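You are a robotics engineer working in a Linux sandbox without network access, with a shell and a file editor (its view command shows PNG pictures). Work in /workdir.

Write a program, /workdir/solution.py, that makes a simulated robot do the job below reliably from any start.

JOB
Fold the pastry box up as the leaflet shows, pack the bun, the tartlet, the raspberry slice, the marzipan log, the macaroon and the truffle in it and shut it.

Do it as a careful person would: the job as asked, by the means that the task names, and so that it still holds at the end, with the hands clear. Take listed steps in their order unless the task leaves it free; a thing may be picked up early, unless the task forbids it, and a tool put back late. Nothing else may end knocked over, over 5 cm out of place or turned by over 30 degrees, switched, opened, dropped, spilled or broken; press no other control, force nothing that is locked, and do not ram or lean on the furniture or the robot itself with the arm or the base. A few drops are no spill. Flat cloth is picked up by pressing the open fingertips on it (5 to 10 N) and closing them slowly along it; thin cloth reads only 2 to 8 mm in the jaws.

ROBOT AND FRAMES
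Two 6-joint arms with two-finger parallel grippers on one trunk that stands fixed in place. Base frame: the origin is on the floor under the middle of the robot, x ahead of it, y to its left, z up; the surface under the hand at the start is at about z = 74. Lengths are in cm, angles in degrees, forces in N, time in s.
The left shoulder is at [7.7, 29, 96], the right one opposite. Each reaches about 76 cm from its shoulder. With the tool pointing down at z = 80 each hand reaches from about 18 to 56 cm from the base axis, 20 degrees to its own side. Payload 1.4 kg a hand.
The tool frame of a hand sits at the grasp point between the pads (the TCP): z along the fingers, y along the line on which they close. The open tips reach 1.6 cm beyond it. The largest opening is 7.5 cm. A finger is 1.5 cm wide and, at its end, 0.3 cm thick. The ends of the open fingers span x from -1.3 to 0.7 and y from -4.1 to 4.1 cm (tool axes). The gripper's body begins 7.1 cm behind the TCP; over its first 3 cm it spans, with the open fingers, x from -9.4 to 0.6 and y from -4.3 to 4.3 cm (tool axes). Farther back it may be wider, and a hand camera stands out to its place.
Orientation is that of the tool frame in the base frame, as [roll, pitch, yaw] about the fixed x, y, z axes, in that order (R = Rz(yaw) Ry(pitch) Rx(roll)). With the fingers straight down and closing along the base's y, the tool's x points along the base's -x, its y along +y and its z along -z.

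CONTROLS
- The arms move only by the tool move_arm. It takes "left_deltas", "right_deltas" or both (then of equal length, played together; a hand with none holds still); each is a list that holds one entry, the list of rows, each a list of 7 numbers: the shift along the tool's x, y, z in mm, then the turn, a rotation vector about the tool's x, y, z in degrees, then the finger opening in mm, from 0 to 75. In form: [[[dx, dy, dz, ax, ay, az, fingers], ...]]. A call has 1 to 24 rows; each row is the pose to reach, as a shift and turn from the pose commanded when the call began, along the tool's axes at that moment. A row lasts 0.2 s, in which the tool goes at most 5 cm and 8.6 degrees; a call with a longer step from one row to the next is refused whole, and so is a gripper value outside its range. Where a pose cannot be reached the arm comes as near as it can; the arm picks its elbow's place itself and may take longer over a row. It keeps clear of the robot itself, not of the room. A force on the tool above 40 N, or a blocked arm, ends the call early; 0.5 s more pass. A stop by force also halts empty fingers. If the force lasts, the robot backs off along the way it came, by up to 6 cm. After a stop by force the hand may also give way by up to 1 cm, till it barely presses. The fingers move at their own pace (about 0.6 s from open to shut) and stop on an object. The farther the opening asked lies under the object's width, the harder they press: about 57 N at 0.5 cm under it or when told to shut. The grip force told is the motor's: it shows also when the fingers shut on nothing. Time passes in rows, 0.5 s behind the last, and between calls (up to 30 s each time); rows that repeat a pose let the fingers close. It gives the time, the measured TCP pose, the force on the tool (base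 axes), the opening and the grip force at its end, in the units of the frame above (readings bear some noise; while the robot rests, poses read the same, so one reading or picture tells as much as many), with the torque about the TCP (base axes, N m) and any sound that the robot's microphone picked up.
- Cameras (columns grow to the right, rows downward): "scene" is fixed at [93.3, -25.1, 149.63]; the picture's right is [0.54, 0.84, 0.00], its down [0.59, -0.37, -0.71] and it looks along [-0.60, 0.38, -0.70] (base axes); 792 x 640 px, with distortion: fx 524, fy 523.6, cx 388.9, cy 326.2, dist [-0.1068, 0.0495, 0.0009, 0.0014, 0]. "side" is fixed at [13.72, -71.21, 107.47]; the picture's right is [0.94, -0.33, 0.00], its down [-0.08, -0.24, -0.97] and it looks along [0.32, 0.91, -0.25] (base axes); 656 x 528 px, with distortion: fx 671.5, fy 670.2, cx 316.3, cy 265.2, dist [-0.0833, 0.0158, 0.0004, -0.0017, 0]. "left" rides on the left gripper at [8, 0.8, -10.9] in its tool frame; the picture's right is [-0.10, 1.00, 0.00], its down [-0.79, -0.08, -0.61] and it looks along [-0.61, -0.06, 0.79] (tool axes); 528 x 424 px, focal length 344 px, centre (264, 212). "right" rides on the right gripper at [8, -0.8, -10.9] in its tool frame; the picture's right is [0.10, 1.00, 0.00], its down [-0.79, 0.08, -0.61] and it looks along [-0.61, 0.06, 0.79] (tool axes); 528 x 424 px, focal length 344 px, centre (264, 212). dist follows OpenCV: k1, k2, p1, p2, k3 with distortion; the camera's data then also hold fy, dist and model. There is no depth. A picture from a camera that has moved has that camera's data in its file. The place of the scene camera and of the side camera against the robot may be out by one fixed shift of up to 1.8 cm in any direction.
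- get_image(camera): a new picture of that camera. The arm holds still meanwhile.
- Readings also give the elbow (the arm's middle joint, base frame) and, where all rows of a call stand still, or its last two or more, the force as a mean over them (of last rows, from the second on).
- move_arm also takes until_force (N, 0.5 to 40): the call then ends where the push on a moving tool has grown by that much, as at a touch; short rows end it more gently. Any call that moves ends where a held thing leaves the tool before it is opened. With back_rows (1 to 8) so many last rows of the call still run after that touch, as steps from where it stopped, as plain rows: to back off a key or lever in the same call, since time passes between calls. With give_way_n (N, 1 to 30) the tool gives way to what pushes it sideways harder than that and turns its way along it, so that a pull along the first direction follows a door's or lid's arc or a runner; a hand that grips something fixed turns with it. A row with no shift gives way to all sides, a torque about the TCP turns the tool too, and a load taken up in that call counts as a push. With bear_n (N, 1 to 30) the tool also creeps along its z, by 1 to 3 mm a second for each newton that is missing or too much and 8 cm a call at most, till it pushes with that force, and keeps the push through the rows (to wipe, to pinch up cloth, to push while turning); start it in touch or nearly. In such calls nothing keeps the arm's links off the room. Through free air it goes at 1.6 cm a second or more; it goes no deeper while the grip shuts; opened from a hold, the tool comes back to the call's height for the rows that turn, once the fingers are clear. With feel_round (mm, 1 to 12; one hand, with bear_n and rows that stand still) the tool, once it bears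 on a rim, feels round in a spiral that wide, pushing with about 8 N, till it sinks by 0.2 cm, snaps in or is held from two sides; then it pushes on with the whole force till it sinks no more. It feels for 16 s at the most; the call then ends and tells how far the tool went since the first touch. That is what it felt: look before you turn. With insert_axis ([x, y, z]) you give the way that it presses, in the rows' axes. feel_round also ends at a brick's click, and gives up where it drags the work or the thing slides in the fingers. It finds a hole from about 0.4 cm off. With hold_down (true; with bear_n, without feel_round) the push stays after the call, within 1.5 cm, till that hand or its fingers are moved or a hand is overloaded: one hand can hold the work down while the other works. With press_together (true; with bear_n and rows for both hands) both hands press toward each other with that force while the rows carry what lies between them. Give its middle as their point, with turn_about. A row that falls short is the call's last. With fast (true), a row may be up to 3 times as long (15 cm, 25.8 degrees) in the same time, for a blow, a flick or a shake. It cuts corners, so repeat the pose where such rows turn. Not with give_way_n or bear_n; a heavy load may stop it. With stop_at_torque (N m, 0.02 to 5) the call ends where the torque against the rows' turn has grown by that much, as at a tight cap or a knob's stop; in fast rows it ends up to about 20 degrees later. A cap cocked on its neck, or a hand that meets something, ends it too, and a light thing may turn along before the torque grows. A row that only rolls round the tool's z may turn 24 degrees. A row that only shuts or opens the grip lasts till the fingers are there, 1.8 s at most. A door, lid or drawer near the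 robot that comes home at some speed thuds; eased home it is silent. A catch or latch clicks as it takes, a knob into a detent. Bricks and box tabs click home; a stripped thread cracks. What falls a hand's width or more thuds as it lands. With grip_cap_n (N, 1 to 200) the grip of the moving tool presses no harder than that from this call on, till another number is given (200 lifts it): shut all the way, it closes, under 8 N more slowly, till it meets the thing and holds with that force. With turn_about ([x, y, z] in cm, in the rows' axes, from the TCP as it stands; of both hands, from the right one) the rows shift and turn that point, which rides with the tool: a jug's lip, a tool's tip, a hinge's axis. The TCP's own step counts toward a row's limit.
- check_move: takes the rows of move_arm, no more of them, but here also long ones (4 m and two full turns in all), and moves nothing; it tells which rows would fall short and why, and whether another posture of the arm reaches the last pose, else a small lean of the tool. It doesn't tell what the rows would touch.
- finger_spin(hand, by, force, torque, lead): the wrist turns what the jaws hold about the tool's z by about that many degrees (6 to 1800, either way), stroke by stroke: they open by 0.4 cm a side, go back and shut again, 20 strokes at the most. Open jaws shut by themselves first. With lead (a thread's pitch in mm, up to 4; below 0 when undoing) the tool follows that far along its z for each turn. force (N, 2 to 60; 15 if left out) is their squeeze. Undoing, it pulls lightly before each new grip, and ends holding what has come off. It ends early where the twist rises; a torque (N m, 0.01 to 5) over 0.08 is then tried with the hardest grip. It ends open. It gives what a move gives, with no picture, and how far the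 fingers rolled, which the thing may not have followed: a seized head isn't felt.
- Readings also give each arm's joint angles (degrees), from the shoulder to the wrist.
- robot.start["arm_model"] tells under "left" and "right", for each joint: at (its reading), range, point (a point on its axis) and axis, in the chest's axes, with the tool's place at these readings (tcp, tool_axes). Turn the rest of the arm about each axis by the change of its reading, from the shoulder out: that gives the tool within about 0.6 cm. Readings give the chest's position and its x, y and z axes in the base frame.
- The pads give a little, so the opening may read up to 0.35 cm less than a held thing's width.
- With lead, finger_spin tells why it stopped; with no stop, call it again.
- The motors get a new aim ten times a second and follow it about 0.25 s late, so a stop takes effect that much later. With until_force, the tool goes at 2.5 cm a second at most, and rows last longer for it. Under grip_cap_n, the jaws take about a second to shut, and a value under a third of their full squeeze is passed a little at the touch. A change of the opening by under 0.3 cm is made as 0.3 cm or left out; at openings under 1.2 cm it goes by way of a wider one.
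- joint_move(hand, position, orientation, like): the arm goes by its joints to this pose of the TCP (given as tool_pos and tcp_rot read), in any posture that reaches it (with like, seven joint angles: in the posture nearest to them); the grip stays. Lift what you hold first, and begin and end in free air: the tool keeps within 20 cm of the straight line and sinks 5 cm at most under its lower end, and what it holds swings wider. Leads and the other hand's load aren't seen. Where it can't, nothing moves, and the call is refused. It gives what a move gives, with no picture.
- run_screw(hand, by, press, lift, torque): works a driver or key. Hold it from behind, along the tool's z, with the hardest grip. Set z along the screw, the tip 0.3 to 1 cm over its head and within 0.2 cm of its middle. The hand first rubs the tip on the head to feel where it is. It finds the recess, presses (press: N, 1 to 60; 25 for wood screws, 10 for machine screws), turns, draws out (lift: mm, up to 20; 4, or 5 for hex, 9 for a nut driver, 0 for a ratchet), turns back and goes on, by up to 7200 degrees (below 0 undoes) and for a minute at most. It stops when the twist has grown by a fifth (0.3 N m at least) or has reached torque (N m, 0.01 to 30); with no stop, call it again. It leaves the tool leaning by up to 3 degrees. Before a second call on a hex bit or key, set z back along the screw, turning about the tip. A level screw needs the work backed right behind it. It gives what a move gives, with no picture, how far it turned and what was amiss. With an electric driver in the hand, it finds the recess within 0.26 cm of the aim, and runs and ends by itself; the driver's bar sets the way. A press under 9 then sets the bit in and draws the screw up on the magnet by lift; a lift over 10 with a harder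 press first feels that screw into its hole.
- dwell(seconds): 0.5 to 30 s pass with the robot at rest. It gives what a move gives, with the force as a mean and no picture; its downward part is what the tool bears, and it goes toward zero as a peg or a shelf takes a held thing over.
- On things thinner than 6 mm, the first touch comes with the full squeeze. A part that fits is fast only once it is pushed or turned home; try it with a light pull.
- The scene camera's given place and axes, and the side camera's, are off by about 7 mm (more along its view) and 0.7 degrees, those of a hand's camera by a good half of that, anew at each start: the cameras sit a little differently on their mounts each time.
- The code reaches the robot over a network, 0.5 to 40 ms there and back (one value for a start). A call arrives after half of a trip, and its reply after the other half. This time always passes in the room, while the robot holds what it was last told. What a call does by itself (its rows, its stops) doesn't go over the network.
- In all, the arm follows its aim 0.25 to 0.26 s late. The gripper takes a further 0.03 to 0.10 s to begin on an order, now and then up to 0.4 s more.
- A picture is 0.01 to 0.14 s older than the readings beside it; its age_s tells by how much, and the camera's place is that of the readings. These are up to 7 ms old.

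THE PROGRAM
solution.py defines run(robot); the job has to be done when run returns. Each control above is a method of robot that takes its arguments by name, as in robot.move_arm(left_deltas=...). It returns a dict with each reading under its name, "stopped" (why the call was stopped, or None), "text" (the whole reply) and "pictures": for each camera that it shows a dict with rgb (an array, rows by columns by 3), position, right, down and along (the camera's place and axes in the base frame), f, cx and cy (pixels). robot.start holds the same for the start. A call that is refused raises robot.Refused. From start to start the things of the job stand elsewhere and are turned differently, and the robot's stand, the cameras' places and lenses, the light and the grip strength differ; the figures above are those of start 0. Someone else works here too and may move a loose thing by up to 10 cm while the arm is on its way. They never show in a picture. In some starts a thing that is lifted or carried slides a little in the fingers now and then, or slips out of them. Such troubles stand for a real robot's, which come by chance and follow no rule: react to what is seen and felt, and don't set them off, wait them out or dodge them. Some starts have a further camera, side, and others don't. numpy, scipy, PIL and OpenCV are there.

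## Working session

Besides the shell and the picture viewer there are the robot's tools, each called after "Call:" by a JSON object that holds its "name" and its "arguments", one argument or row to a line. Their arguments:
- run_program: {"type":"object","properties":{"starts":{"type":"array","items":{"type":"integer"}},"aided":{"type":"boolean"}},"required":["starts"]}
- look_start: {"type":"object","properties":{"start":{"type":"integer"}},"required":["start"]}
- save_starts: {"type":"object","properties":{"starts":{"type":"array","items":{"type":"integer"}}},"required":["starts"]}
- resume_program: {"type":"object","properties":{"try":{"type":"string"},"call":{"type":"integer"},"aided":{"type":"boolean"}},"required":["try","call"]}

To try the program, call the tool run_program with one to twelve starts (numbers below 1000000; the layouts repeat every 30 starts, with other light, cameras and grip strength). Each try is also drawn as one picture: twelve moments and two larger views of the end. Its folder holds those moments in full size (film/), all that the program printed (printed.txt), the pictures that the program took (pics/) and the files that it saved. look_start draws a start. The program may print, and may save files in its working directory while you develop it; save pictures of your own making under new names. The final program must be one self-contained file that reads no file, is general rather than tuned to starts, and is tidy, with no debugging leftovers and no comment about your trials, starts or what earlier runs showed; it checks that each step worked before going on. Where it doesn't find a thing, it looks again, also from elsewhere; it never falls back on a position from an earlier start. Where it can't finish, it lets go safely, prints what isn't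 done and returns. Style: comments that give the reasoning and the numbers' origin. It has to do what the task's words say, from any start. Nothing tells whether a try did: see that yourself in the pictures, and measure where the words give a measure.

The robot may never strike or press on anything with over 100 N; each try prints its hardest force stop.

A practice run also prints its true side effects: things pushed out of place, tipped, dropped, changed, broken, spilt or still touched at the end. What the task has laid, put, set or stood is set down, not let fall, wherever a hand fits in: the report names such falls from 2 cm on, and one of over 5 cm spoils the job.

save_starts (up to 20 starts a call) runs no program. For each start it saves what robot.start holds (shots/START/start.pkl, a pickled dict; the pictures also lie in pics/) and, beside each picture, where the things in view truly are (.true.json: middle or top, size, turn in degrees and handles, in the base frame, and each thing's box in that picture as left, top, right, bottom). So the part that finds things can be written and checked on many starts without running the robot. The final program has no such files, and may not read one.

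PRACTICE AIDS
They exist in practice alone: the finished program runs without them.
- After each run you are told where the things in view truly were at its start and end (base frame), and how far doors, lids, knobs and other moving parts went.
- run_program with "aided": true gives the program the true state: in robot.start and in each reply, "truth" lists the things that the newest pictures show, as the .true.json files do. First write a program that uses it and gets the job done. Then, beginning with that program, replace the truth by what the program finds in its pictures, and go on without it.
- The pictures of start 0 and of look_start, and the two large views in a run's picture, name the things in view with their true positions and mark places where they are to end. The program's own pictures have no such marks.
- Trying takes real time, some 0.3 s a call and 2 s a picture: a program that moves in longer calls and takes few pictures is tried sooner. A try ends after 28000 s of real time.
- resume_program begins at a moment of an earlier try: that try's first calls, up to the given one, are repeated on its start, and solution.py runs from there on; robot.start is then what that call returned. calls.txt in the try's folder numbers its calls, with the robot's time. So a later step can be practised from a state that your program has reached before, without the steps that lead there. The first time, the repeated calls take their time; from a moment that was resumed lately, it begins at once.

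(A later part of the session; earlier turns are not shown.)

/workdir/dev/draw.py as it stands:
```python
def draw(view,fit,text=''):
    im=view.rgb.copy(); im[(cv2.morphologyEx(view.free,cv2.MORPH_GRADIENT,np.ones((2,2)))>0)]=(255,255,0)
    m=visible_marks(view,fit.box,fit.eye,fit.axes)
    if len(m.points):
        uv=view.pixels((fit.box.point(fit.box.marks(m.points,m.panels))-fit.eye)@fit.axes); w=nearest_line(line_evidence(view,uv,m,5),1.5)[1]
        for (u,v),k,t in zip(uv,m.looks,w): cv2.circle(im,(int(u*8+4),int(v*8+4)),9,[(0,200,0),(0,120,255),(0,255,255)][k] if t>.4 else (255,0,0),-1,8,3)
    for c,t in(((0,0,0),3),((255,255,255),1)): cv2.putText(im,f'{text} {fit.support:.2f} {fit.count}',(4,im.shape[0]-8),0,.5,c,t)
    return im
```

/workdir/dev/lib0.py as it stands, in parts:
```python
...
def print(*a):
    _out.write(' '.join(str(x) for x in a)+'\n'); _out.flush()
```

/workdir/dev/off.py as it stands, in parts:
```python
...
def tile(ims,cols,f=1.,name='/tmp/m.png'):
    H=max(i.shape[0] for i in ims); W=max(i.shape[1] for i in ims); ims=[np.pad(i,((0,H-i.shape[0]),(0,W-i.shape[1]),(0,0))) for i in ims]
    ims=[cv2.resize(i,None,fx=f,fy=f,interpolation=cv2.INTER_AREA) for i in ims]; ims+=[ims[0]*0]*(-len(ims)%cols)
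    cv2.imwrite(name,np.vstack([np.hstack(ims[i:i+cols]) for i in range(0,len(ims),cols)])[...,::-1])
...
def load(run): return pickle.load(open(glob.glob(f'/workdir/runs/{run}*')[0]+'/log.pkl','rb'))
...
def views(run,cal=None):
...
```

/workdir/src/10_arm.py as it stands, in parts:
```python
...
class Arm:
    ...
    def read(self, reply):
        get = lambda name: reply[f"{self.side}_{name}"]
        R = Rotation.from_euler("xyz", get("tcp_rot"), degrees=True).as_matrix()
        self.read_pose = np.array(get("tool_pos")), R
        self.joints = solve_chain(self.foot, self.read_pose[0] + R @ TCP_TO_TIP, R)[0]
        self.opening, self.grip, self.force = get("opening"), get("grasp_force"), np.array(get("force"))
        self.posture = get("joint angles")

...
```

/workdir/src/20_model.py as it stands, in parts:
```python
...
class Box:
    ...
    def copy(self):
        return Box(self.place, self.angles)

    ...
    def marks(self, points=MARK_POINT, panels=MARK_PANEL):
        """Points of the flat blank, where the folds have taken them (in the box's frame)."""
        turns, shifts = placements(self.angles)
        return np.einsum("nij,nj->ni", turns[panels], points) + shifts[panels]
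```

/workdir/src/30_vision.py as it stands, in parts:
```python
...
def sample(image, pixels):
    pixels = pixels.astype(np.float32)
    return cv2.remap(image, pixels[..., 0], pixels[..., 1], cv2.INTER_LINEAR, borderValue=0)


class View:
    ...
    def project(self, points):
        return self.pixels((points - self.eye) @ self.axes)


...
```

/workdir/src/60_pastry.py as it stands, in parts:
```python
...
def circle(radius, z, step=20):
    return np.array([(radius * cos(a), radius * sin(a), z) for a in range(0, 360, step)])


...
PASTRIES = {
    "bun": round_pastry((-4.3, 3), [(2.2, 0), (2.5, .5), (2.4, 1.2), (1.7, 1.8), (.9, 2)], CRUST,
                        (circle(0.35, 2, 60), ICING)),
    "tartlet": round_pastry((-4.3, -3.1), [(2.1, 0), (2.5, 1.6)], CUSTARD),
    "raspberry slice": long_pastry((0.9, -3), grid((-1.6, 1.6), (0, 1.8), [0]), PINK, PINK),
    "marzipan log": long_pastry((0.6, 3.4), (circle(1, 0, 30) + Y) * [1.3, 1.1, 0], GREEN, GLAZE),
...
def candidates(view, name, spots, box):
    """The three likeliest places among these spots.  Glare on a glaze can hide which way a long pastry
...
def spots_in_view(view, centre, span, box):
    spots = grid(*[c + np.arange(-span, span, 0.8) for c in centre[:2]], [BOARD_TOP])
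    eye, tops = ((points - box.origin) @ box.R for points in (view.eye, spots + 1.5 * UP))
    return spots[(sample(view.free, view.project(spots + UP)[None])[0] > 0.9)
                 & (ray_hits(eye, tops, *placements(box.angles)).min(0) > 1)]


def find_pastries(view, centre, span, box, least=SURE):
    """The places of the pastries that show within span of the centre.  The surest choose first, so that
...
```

Call:
{"name": "resume_program", "arguments": {
  "try": "116_start4022",
  "call": 698,
  "aided": true
}}

```text
start 4022: the program ran to its end; ended at 2096 s after 153 calls; force stops 0; side effects: gift slice broken; picture: runs/123_start4022/film.png
truly, at the start (base frame, cm): pastry box middle [42.6, 13.8, 74.1], turned -84.0 degrees; bun middle [51.2, -19.1, 75.8], turned -117.0 degrees; pastry box inside top [42.8, 13.8, 74.3], turned -84.0 degrees; tartlet middle [46.8, -27.6, 75.6], turned -117.0 degrees; raspberry slice middle [43.6, -15.2, 75.7], turned -117.0 degrees; marzipan log middle [39.2, -23.7, 75.9], turned -117.0 degrees; macaroon middle [36.0, -11.3, 75.9], turned -117.0 degrees; truffle middle [31.7, -19.8, 75.9], turned -117.0 degrees; pastry box right front ear middle [33.2, 1.1, 74.1], turned to -0.0 degrees (shut 90.0, open 0.0); pastry box inner wall middle [26.7, 12.0, 74.1], turned to 0.0 degrees (shut 90.0, open 0.0); pastry box wall top middle [29.4, 12.3, 74.1], turned to -0.0 degrees (shut 90.0, open 0.0); pastry box front wall middle [32.1, 12.6, 74.1], turned to -0.0 degrees (shut 90.0, open 0.0); pastry box right side middle [43.9, 2.3, 74.1], turned to 0.0 degrees (shut 90.0, open 0.0); pastry box left front ear middle [30.6, 24.1, 74.1], turned to -0.0 degrees (shut 90.0, open 0.0); pastry box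 left side middle [41.3, 25.3, 74.1], turned to 0.0 degrees (shut 90.0, open 0.0); pastry box right back ear middle [54.4, 3.5, 74.1], turned to 0.0 degrees (shut 90.0, open 0.0)
truly, at the end (base frame, cm): pastry box middle [33.9, 17.7, 74.1], turned 1.0 degrees; tartlet middle [29.9, 14.5, 75.1], turned -27.0 degrees; raspberry slice middle [46.3, -13.6, 75.7], turned -122.0 degrees; marzipan log middle [39.2, -23.7, 75.9], turned -117.0 degrees; macaroon middle [36.1, -11.3, 75.9], turned -117.0 degrees; truffle middle [31.7, -19.8, 75.9], turned -117.0 degrees; pastry board middle [41.4, -19.4, 74.4], turned -117.0 degrees; pastry box lid flap middle [33.5, 37.8, 90.8], turned to 78.4 degrees (shut 90.0, open 0.0); pastry box left lid wing middle [24.9, 32.8, 84.8], turned to 91.7 degrees (shut 90.0, open 0.0); pastry box lid middle [33.6, 34.2, 83.4], turned to 7.4 degrees (shut 90.0, open 0.0); pastry box wall top middle [34.1, 9.9, 79.0], turned to 81.0 degrees (shut 90.0, open 0.0); pastry box front wall middle [34.1, 9.5, 76.6], turned to 89.5 degrees (shut 90.0, open 0.0); pastry box right lid wing middle [42.2, 33.2, 84.8], turned to 92.5 degrees (shut 90.0, open 0.0); pastry box inner wall middle [34.1, 10.3, 76.7], turned to 98.1 degrees (shut 90.0, open 0.0); pastry box left back ear middle [27.3, 25.4, 76.6], turned to 90.0 degrees (shut 90.0, open 0.0); pastry box back wall middle [33.7, 27.6, 75.8], turned to 43.5 degrees (shut 90.0, open 0.0)
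truly, parts that move: pastry box right front ear turns from 90 (shut) to 0 (open) degrees: -0 at the start, -0 to -0 on the way, -0 at the end; pastry box inner wall turns from 90 (shut) to 0 (open) degrees: 0 at the start, 0 to 98.1 on the way, 98.1 at the end; pastry box wall top turns from 90 (shut) to 0 (open) degrees: -0 at the start, -0 to 81 on the way, 81 at the end; pastry box front wall turns from 90 (shut) to 0 (open) degrees: -0 at the start, -0 to 89.5 on the way, 89.5 at the end; pastry box right side turns from 90 (shut) to 0 (open) degrees: 0 at the start, 0 to 90.5 on the way, 90.5 at the end; pastry box left front ear turns from 90 (shut) to 0 (open) degrees: -0 at the start, -0 to -0 on the way, -0 at the end; pastry box left side turns from 90 (shut) to 0 (open) degrees: 0 at the start, 0 to 0 on the way, 0 at the end; pastry box right back ear turns from 90 (shut) to 0 (open) degrees: 0 at the start, 0 to 0 on the way, 0 at the end
```

```bash
cd /workdir; cat runs/123*/out.txt | cut -c1-150
```

```text
>> X 0 2.91/5.9 2.76/3.0 t1 h0.1 2.76/3.2 t0 h0.1 2.73/2.8
>> X 0.8 2.96/1.1 2.96/1.6 t1 h-0.1 2.96/1.0 t1 h-0.1 2.96/1.2
>> X -0.8 2.68/4.2 2.68/4.8 t1 h-0.3 2.68/4.7 t0 h-0.2 2.68/4.9
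>> X 0 2.99/1.1 2.99/1.5 t1 h-0.1 2.99/0.8 t0 h-0.3 2.99/1.3
>> X 0.8 3.02/1.0 3.02/0.8 t1 h-0.1 3.02/1.2 t0 h-0.2 3.02/0.6
>> X -0.8 2.94/1.1 2.94/1.5 t1 h-0.0 2.94/1.7 t0 h-0.2 2.94/1.4
>> X 0 2.96/1.0 2.96/1.8 t0 h-0.2 2.96/0.9 t0 h-0.3 2.96/1.2
>> X 0.8 2.91/1.9 2.91/1.7 t2 h-0.0 2.91/2.2 t2 h-0.1 2.91/2.1
>> X -0.8 2.94/1.6 2.94/1.4 t1 h-0.0 2.94/1.5 t0 h-0.1 2.94/1.8
>> X 0 3.04/0.8 3.04/0.6 t1 h-0.1 3.04/1.1 t0 h-0.2 3.04/1.4
>> X 0.8 2.96/1.4 2.96/1.7 t0 h-0.1 2.96/1.2 t0 h-0.2 2.96/1.2
>> X -0.8 2.91/1.7 2.91/2.3 t1 h-0.1 2.91/1.8 t0 h-0.2 2.91/2.2
>> X 0 2.94/1.2 2.94/1.3 t1 h-0.2 2.94/1.4 t0 h-0.3 2.94/1.5
>> X 0.8 2.96/0.7 2.96/1.6 t1 h-0.1 2.96/1.1 t0 h-0.2 2.96/1.6
>> X -0.8 2.99/1.4 step 2.65/4.7 2.65/4.9 t0 h-0.0 2.65/4.3 t1 h-0.1 2.65/4.2
>> X 0 2.73/3.4 2.73/4.1 t1 h-0.1 2.73/3.4 t0 h-0.1 2.73/2.9
>> X 0.8 3.04/0.8 step 2.50/6.4 1.82/6.1 t1 h0.1 1.82/6.4 t1 h0.0 1.82/6.1
>> X -0.8 2.16/1.7 2.16/1.5 t1 h-0.0 2.16/1.7 t1 h-0.0 2.16/1.1
>> X 0 2.16/1.1 2.16/1.3 t3 h0.6 2.16/0.5 t3 h0.5 2.16/1.1
>> X 0.8 2.18/1.6 2.18/1.1 t1 h-0.1 2.18/1.2 t0 h-0.0 2.18/1.2
>> X -0.8 2.13/0.8 2.13/1.2 t1 h-0.2 2.13/1.4 t0 h-0.3 2.13/1.6
   NOTE 850 stopped in row 5 (right hand): the held thing left the tool; the commanded pose is now the measured one
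>> X 0 2.24/1.0 stopped in row 5 (right hand): the held thing left the tool;
END 851 2095.8
```

```bash
cd /workdir; sed -n 41,182p src/60_pastry.py; grep -n ">> P\|>> grip\|Trouble\|!!\|MARK" runs/116_start4034/out.txt | tail -5; python - <<'E'
exec(open('/workdir/dev/off.py').read())
log=load('116_start4034'); P=[(e[0],e[2]['camera'],e[3]['pictures'][e[2]['camera']]['rgb']) for e in log if e[1]=='get_image' and e[0]>=645]
print([p[:2] for p in P]); T=log[-1][5]; print({k:T[k]['centre'] for k in PASTRIES if k in T}, T['pastry board'])
tile([p[2] for p in P[:6]],3,.62)
E
```

```text
    "macaroon": round_pastry((5.2, 2), [(1.9, 0), (1.9, .9), (1.4, 1.7), (.5, 2.2)], ALMOND),
    "truffle": round_pastry((5.4, -3.3), [(1.1, 0), (1.65, .7), (1.55, 1.4), (.7, 2.1)], CHOCOLATE),
}
LONG = "raspberry slice", "marzipan log"
BOARD_TOP = TABLE + 0.8
# What a pastry may lie on: the board, the table and the box's floor.
GROUNDS = np.array([(0, .17, .33), (.72, .08, .14), (-.1, .21, .43)])
LEVELS = np.array([BOARD_TOP, TABLE, TABLE + 2 * HALF_CARD])
SHADE = np.array([-0.5, 0, 0.05])
SURE = 0.19                      # pastries mostly score 0.3 to 0.7, and other things under 0.17


def points_of(name, place):
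    """A pastry's shape at a place: x, y, z of its foot, and yaw."""
    return place[:3] + PASTRIES[name].shape @ turn(UP, place[3]).T


def like(seen, colours):
    """How well each row of pixels matches one of the colours, 0 to 1."""
    colours = np.float32(colours)[:, None, None]
    spread = [0.3, 0.055, 0.08] + abs(colours) * [0, 0.05, 0.22]
    return np.exp(-0.5 * (((seen - colours) / spread) ** 2).sum(-1).min(0)).mean(1)


def ring_round(view, name, places):
    """Pixels just outside the pastry's outline: by its foot on the camera's side, and by its top beyond."""
    ring, sight = PASTRIES[name].ring @ rotations(UP, -places[:, 3]), (places[:, None, :3] - view.eye) * [1, 1, 0]
    beyond = (ring * sight).sum(2, keepdims=True) / np.linalg.norm(sight, axis=2, keepdims=True)
    return view.project(places[:, None, :3] + ring + np.clip(0.9 + beyond / 2, 0, 1.8) * UP)


def ground_of(rings):
    """The darker part of each ring, but for the darkest: at the board's edge that is still the board."""
    count = rings.shape[1]
    return np.take_along_axis(rings, rings[..., :1].argsort(1)[:, count // 4:count // 2 + 1], 1).mean(1)


def likeness(view, name, places, box):
    """For each ground and place, 0 to 1: how much more the top than what lies round it is coloured like
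    that pastry.  What lies round it also tells the light, and something of the camera's cast."""
    points, colours = zip(*PASTRIES[name].patches)
    pixels = [ring_round(view, name, places)]
    pixels += [view.project(places[:, None, :3] + p @ rotations(UP, -places[:, 3])) for p in points]
    clear = sample(view.free, np.concatenate(pixels, 1)).mean(1) ** 2
    ring, *skins = (sample(view.colours, uv) for uv in pixels)
    boxed, round_it, scores = box.holds(places[:, :3]), ground_of(ring), []
    for ground, odds in zip(GROUNDS, (~boxed, 0.7 * ~boxed, boxed)):          # the board is likelier than the table
        cast = ((round_it - ground) * [1, 0.4, 0.4])[:, None]
        gains = [like(skin - cast, colour) - (colour is not ICING) * like(ring - cast, colour[:1])
                 for skin, colour in zip(skins, colours)]
        fitting = np.exp(-0.5 * (((round_it - ground)[:, 1:] / [0.12, 0.25]) ** 2).sum(1))
        scores.append(odds * clear * fitting * np.minimum(0.6 * gains[0] + 0.4 * gains[-1], 2 * gains[0]))
    return np.array(scores)


def outline_evidence(view, name, place, uv, normals, reach):
    """How much each pixel within reach along each normal looks like a pastry's edge: a sharp change of
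    colour with ground outside it, be that in the light, in the pastry's shade, or the table beyond."""
    ring = ring_round(view, name, place[None])
    ground = np.median(sample(view.colours, ring)[0][np.argsort(-sample(view.free, ring)[0], kind="stable")[:11]], 0)
    lines = uv[:, None] + np.arange(-reach - 2, reach + 3)[None, :, None] * normals[:, None]
    colours, free = sample(view.colours, lines), sample(view.free, lines)
    inside, outside = colours[:, :-4], colours[:, 4:]
    apart = lambda a, b: (((a - b) / [0.2, 0.05, 0.12]) ** 2).sum(-1)
    off = lambda a: np.min([apart(a, ground + other) for other in (0, SHADE / 2, SHADE, GROUNDS[1] - GROUNDS[0])], 0)
    strength = np.float32(apart(inside, outside) * (off(inside) > off(outside)) / (1 + (off(outside) / 4) ** 2))
    peak = cv2.dilate(strength, np.ones((1, 7), np.uint8))
    return strength ** 2 / ((1 + peak) * (peak + 1e-6)) * (free[:, 4:] > 0.9), free[:, reach + 2] > 0.9


def fit_pastry(view, name, start):
    """Draws the pastry's outline onto the picture.  Gives its place, and the share of the outline that shows."""
    place, spread = start.copy(), np.array([0.7, 0.7, 0.5, 10])
    scale = view.picture["f"] / np.linalg.norm(place[:3] - view.eye)
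    for blur in np.array([0.4, 0.3, 0.25, 0.2, 0.15, 0.12]) * scale:
        hull = cv2.convexHull(np.float32(view.project(points_of(name, place))), returnPoints=False)[:, 0]

        def outline(at):
            corners = view.project(points_of(name, at)[hull])
            sides = np.roll(corners, -1, 0) - corners
            points = corners[:, None] + sides[:, None] * np.arange(0.1, 1, 0.2)[:, None]
            return points.reshape(-1, 2), sides.repeat(5, 0) / 5

        uv, sides = outline(place)
        lengths = np.linalg.norm(sides, axis=1) + 1e-9
        normals = np.c_[sides[:, 1], -sides[:, 0]] / lengths[:, None]
        evidence, free = outline_evidence(view, name, place, uv, normals, int(3 * blur))
        offsets, trust = nearest_line(evidence, blur)
        J = np.array([((outline(place + 0.01 * e)[0] - uv) * normals).sum(1) for e in np.eye(4)]).T / 0.01
        weights = trust * lengths / scale / (2 * blur ** 2)
        place += np.linalg.solve(np.diag(spread ** -2.0) + J.T @ (J * weights[:, None]),
                                 (start - place) / spread ** 2 + J.T @ (weights * offsets)) * [1, 1, 1, name in LONG]
    return place, lengths @ (trust > 0.55) / max(lengths @ free, 0.7 * lengths.sum())


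def at_level(view, place, level):
    """One picture tells the line of sight well and the range poorly, so the range is taken from the level."""
    ray = place[:3] + UP - view.eye
    return np.r_[place[:3] + ray * (level - place[2]) / ray[2], place[3]]


def refine(view, name, spot, yaws, box):
    """The place by this spot, with one of these yaws, that looks most like the pastry, and how sure that is."""
    near = np.r_[spot[:3], 0] + grid(*[np.linspace(-1, 1, 9)] * 2, [0], yaws)
    odds = likeness(view, name, near, box)
    ground, best = np.unravel_index(odds.argmax(), odds.shape)
    place, shown = fit_pastry(view, name, at_level(view, near[best], LEVELS[ground]))
    return odds.max() * shown, name, at_level(view, place, LEVELS[ground])


def candidates(view, name, spots, box):
    """The three likeliest places among these spots.  Glare on a glaze can hide which way a long pastry
    lies, so its outline is tried in every direction."""
    long, found = name in LONG, []
    places = np.concatenate([np.c_[spots, np.full(len(spots), yaw)] for yaw in ((0, 60, 120) if long else [0])])
    scores = likeness(view, name, places, box).max(0) if len(places) else [0]
    while len(found) < 3 and max(scores) > 0.1:
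        spot, sectors = places[scores.argmax()], np.arange(0, 180, 6).reshape(6, -1) if long else [[0]]
        found.append(max((refine(view, name, spot, yaws, box) for yaws in sectors), key=lambda option: option[0]))
        scores[np.linalg.norm((places - spot)[:, :2], axis=1) < 3.5] = 0
    return found


def spots_in_view(view, centre, span, box):
    spots = grid(*[c + np.arange(-span, span, 0.8) for c in centre[:2]], [BOARD_TOP])
    eye, tops = ((points - box.origin) @ box.R for points in (view.eye, spots + 1.5 * UP))
    return spots[(sample(view.free, view.project(spots + UP)[None])[0] > 0.9)
                 & (ray_hits(eye, tops, *placements(box.angles)).min(0) > 1)]


def find_pastries(view, centre, span, box, least=SURE):
    """The places of the pastries that show within span of the centre.  The surest choose first, so that
    none is taken for another."""
    spots, found = spots_in_view(view, centre, span, box), {}
    options = [option for name in PASTRIES for option in candidates(view, name, spots, box)]
    for sure, name, place in sorted(options, key=lambda option: -option[0]):
        apart = all(np.linalg.norm((place - other)[:2]) > 3.5 for other in found.values())
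        if sure > least and name not in found and apart:
            found[name] = place
    return found


533:== MARK wings 544
577:== MARK flap 590
634:== MARK back 647
655:>> P 686 bun ?
656:!! GiveUp the bun can't be found
[(647, 'left'), (649, 'scene'), (650, 'scene'), (653, 'right'), (655, 'right'), (657, 'right'), (659, 'right'), (661, 'right'), (663, 'right'), (666, 'right'), (668, 'right'), (670, 'right'), (672, 'right'), (674, 'right'), (676, 'right'), (678, 'right'), (680, 'right'), (682, 'right'), (684, 'right'), (686, 'right')]
{'bun': [27.3, 1.1, 75.8], 'tartlet': [36.8, 2.5, 75.6], 'raspberry slice': [28.6, -7.3, 75.7], 'marzipan log': [38.1, -5.9, 75.9], 'macaroon': [29.8, -15.7, 75.9], 'truffle': [39.3, -14.3, 75.9]} {'name': 'pastry board', 'centre': [33.3, -6.6, 74.4], 'size': [20.0, 27.0, 0.8], 'yaw': 9.0, 'tilt': 0, 'foot_top_z': [74.0, 74.8]}
```

View /tmp/m.png

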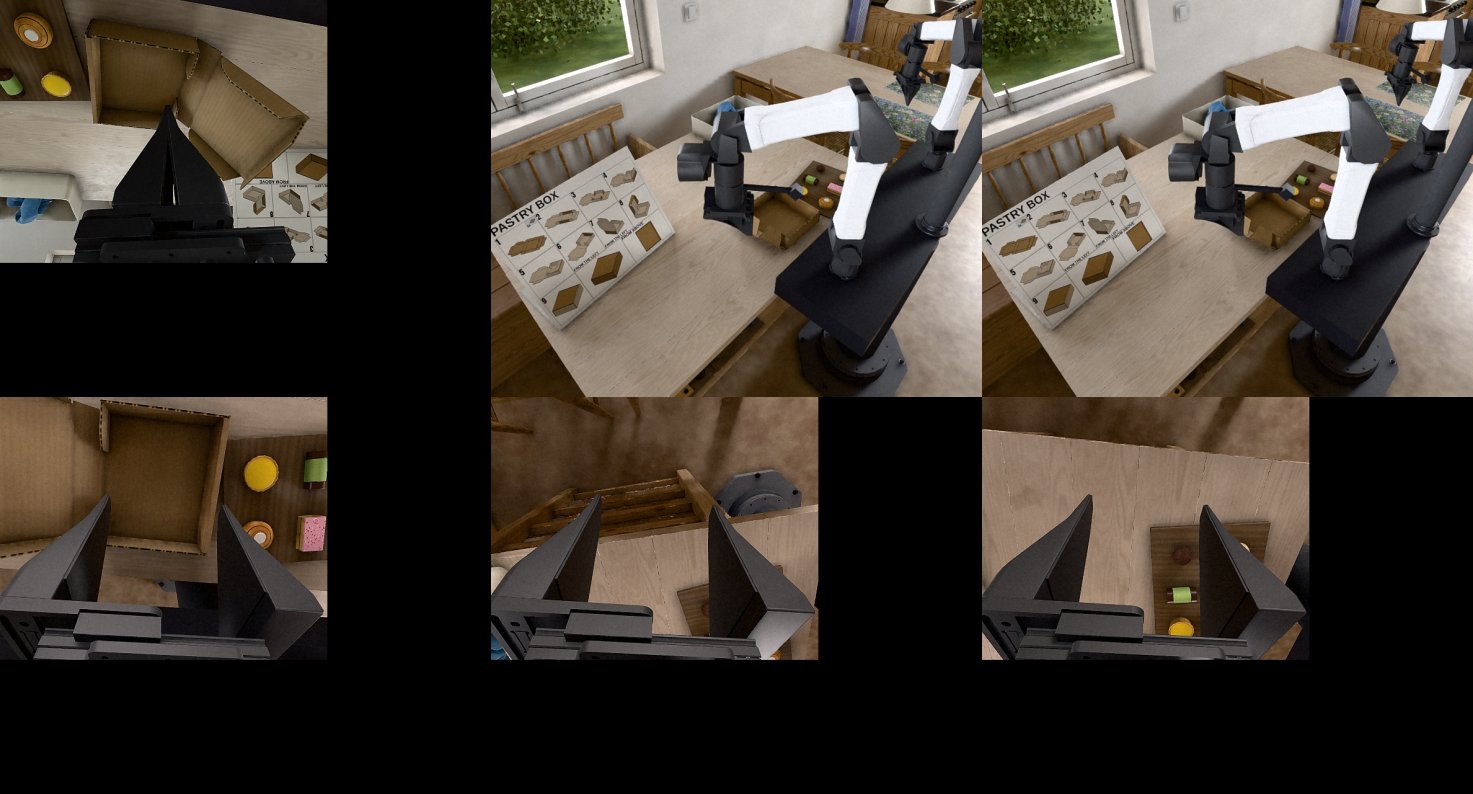

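```bash
cd /workdir; cat > dev/t79.py <<'E'
exec(open('/workdir/dev/off.py').read())
run='116_start4034'; log=load(run); M=pickle.load(open(f'runs/{run}/marks.pkl','rb')); D=pickle.loads(M['back'][1]); box=Box(*D['box']); T=log[-1][5]; off=D['offset']; print(off)
bun=np.r_[np.array(T['bun']['centre'][:2])+off[:2],74.8]; ims=[]
for n,c,v,b,arm in views(run):
    if n<649: continue
    if c=='scene': v.eye,v.axes=D['extra']['mount']
    uv=v.project(bun[None]+UP)[0]; sp=spots_in_view(v,bun,4,box); o=candidates(v,'bun',sp,box) if len(sp) else []
    f=find_pastries(v,np.array([33,-5]),20,box)
    print(n,c,uv.round(0),'free %.1f'%sample(v.free,uv[None,None])[0,0],len(sp),[(round(s,2),(p[:2]-bun[:2]).round(1)) for s,_,p in o],[k[:3] for k in f])
    im=v.picture['rgb'].copy(); cv2.circle(im,tuple(int(x) for x in np.clip(uv,-999,999)),30,(255,0,0),2)
    if c=='right': ims.append(im)
tile(ims,4,.65)
E
python dev/t79.py
```

```text
[ 0.63  0.18 -0.14]
649 scene [539. 326.] free 0.0 39 [(np.float64(0.04), array([2.5, 1.5]))] ['mar']
650 scene [539. 326.] free 0.0 39 [(np.float64(0.05), array([2.5, 1.3]))] []
653 right [413. 225.] free 0.0 26 [] ['tar', 'mar', 'ras']
655 right [442. 423.] free 0.0 0 [] []
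657 right [392. 375.] free 0.0 0 [] ['tru']
659 right [301. 318.] free 0.4 41 [] ['tru', 'tar', 'mar']
661 right [291. 210.] free 1.0 97 [(np.float64(0.03), array([-2.5,  1.1])), (np.float64(0.02), array([0.7, 2.7]))] ['mac', 'mar', 'tar', 'ras']
663 right [304.  59.] free 1.0 99 [(np.float64(0.18), array([-0. , -0.2])), (np.float64(0.04), array([-3.,  2.]))] []
666 right [13341476. -9890186.] free 0.0 0 [] []
668 right [ 1944. -1242.] free 0.0 0 [] []
670 right [ 746. -167.] free 0.0 0 [] []
672 right [ 405. -121.] free 0.0 0 [] []
674 right [ 100. -149.] free 0.0 0 [] []
676 right [599. 245.] free 0.0 0 [] ['mac']
678 right [490. 274.] free 1.0 51 [] ['tru']
680 right [382. 280.] free 0.0 0 [] ['mar', 'mac', 'tru']
682 right [272. 270.] free 1.0 100 [(np.float64(0.2), array([-0.7, -0.7])), (np.float64(0.03), array([2.8, 1.1]))] ['ras', 'mac', 'tar', 'bun']
684 right [242. 137.] free 1.0 100 [(np.float64(0.04), array([-3.3,  1.2])), (np.float64(0.03), array([1.7, 2.7]))] ['tar']
686 right [158. 238.] free 0.0 22 [] ['mac', 'mar', 'ras']
```

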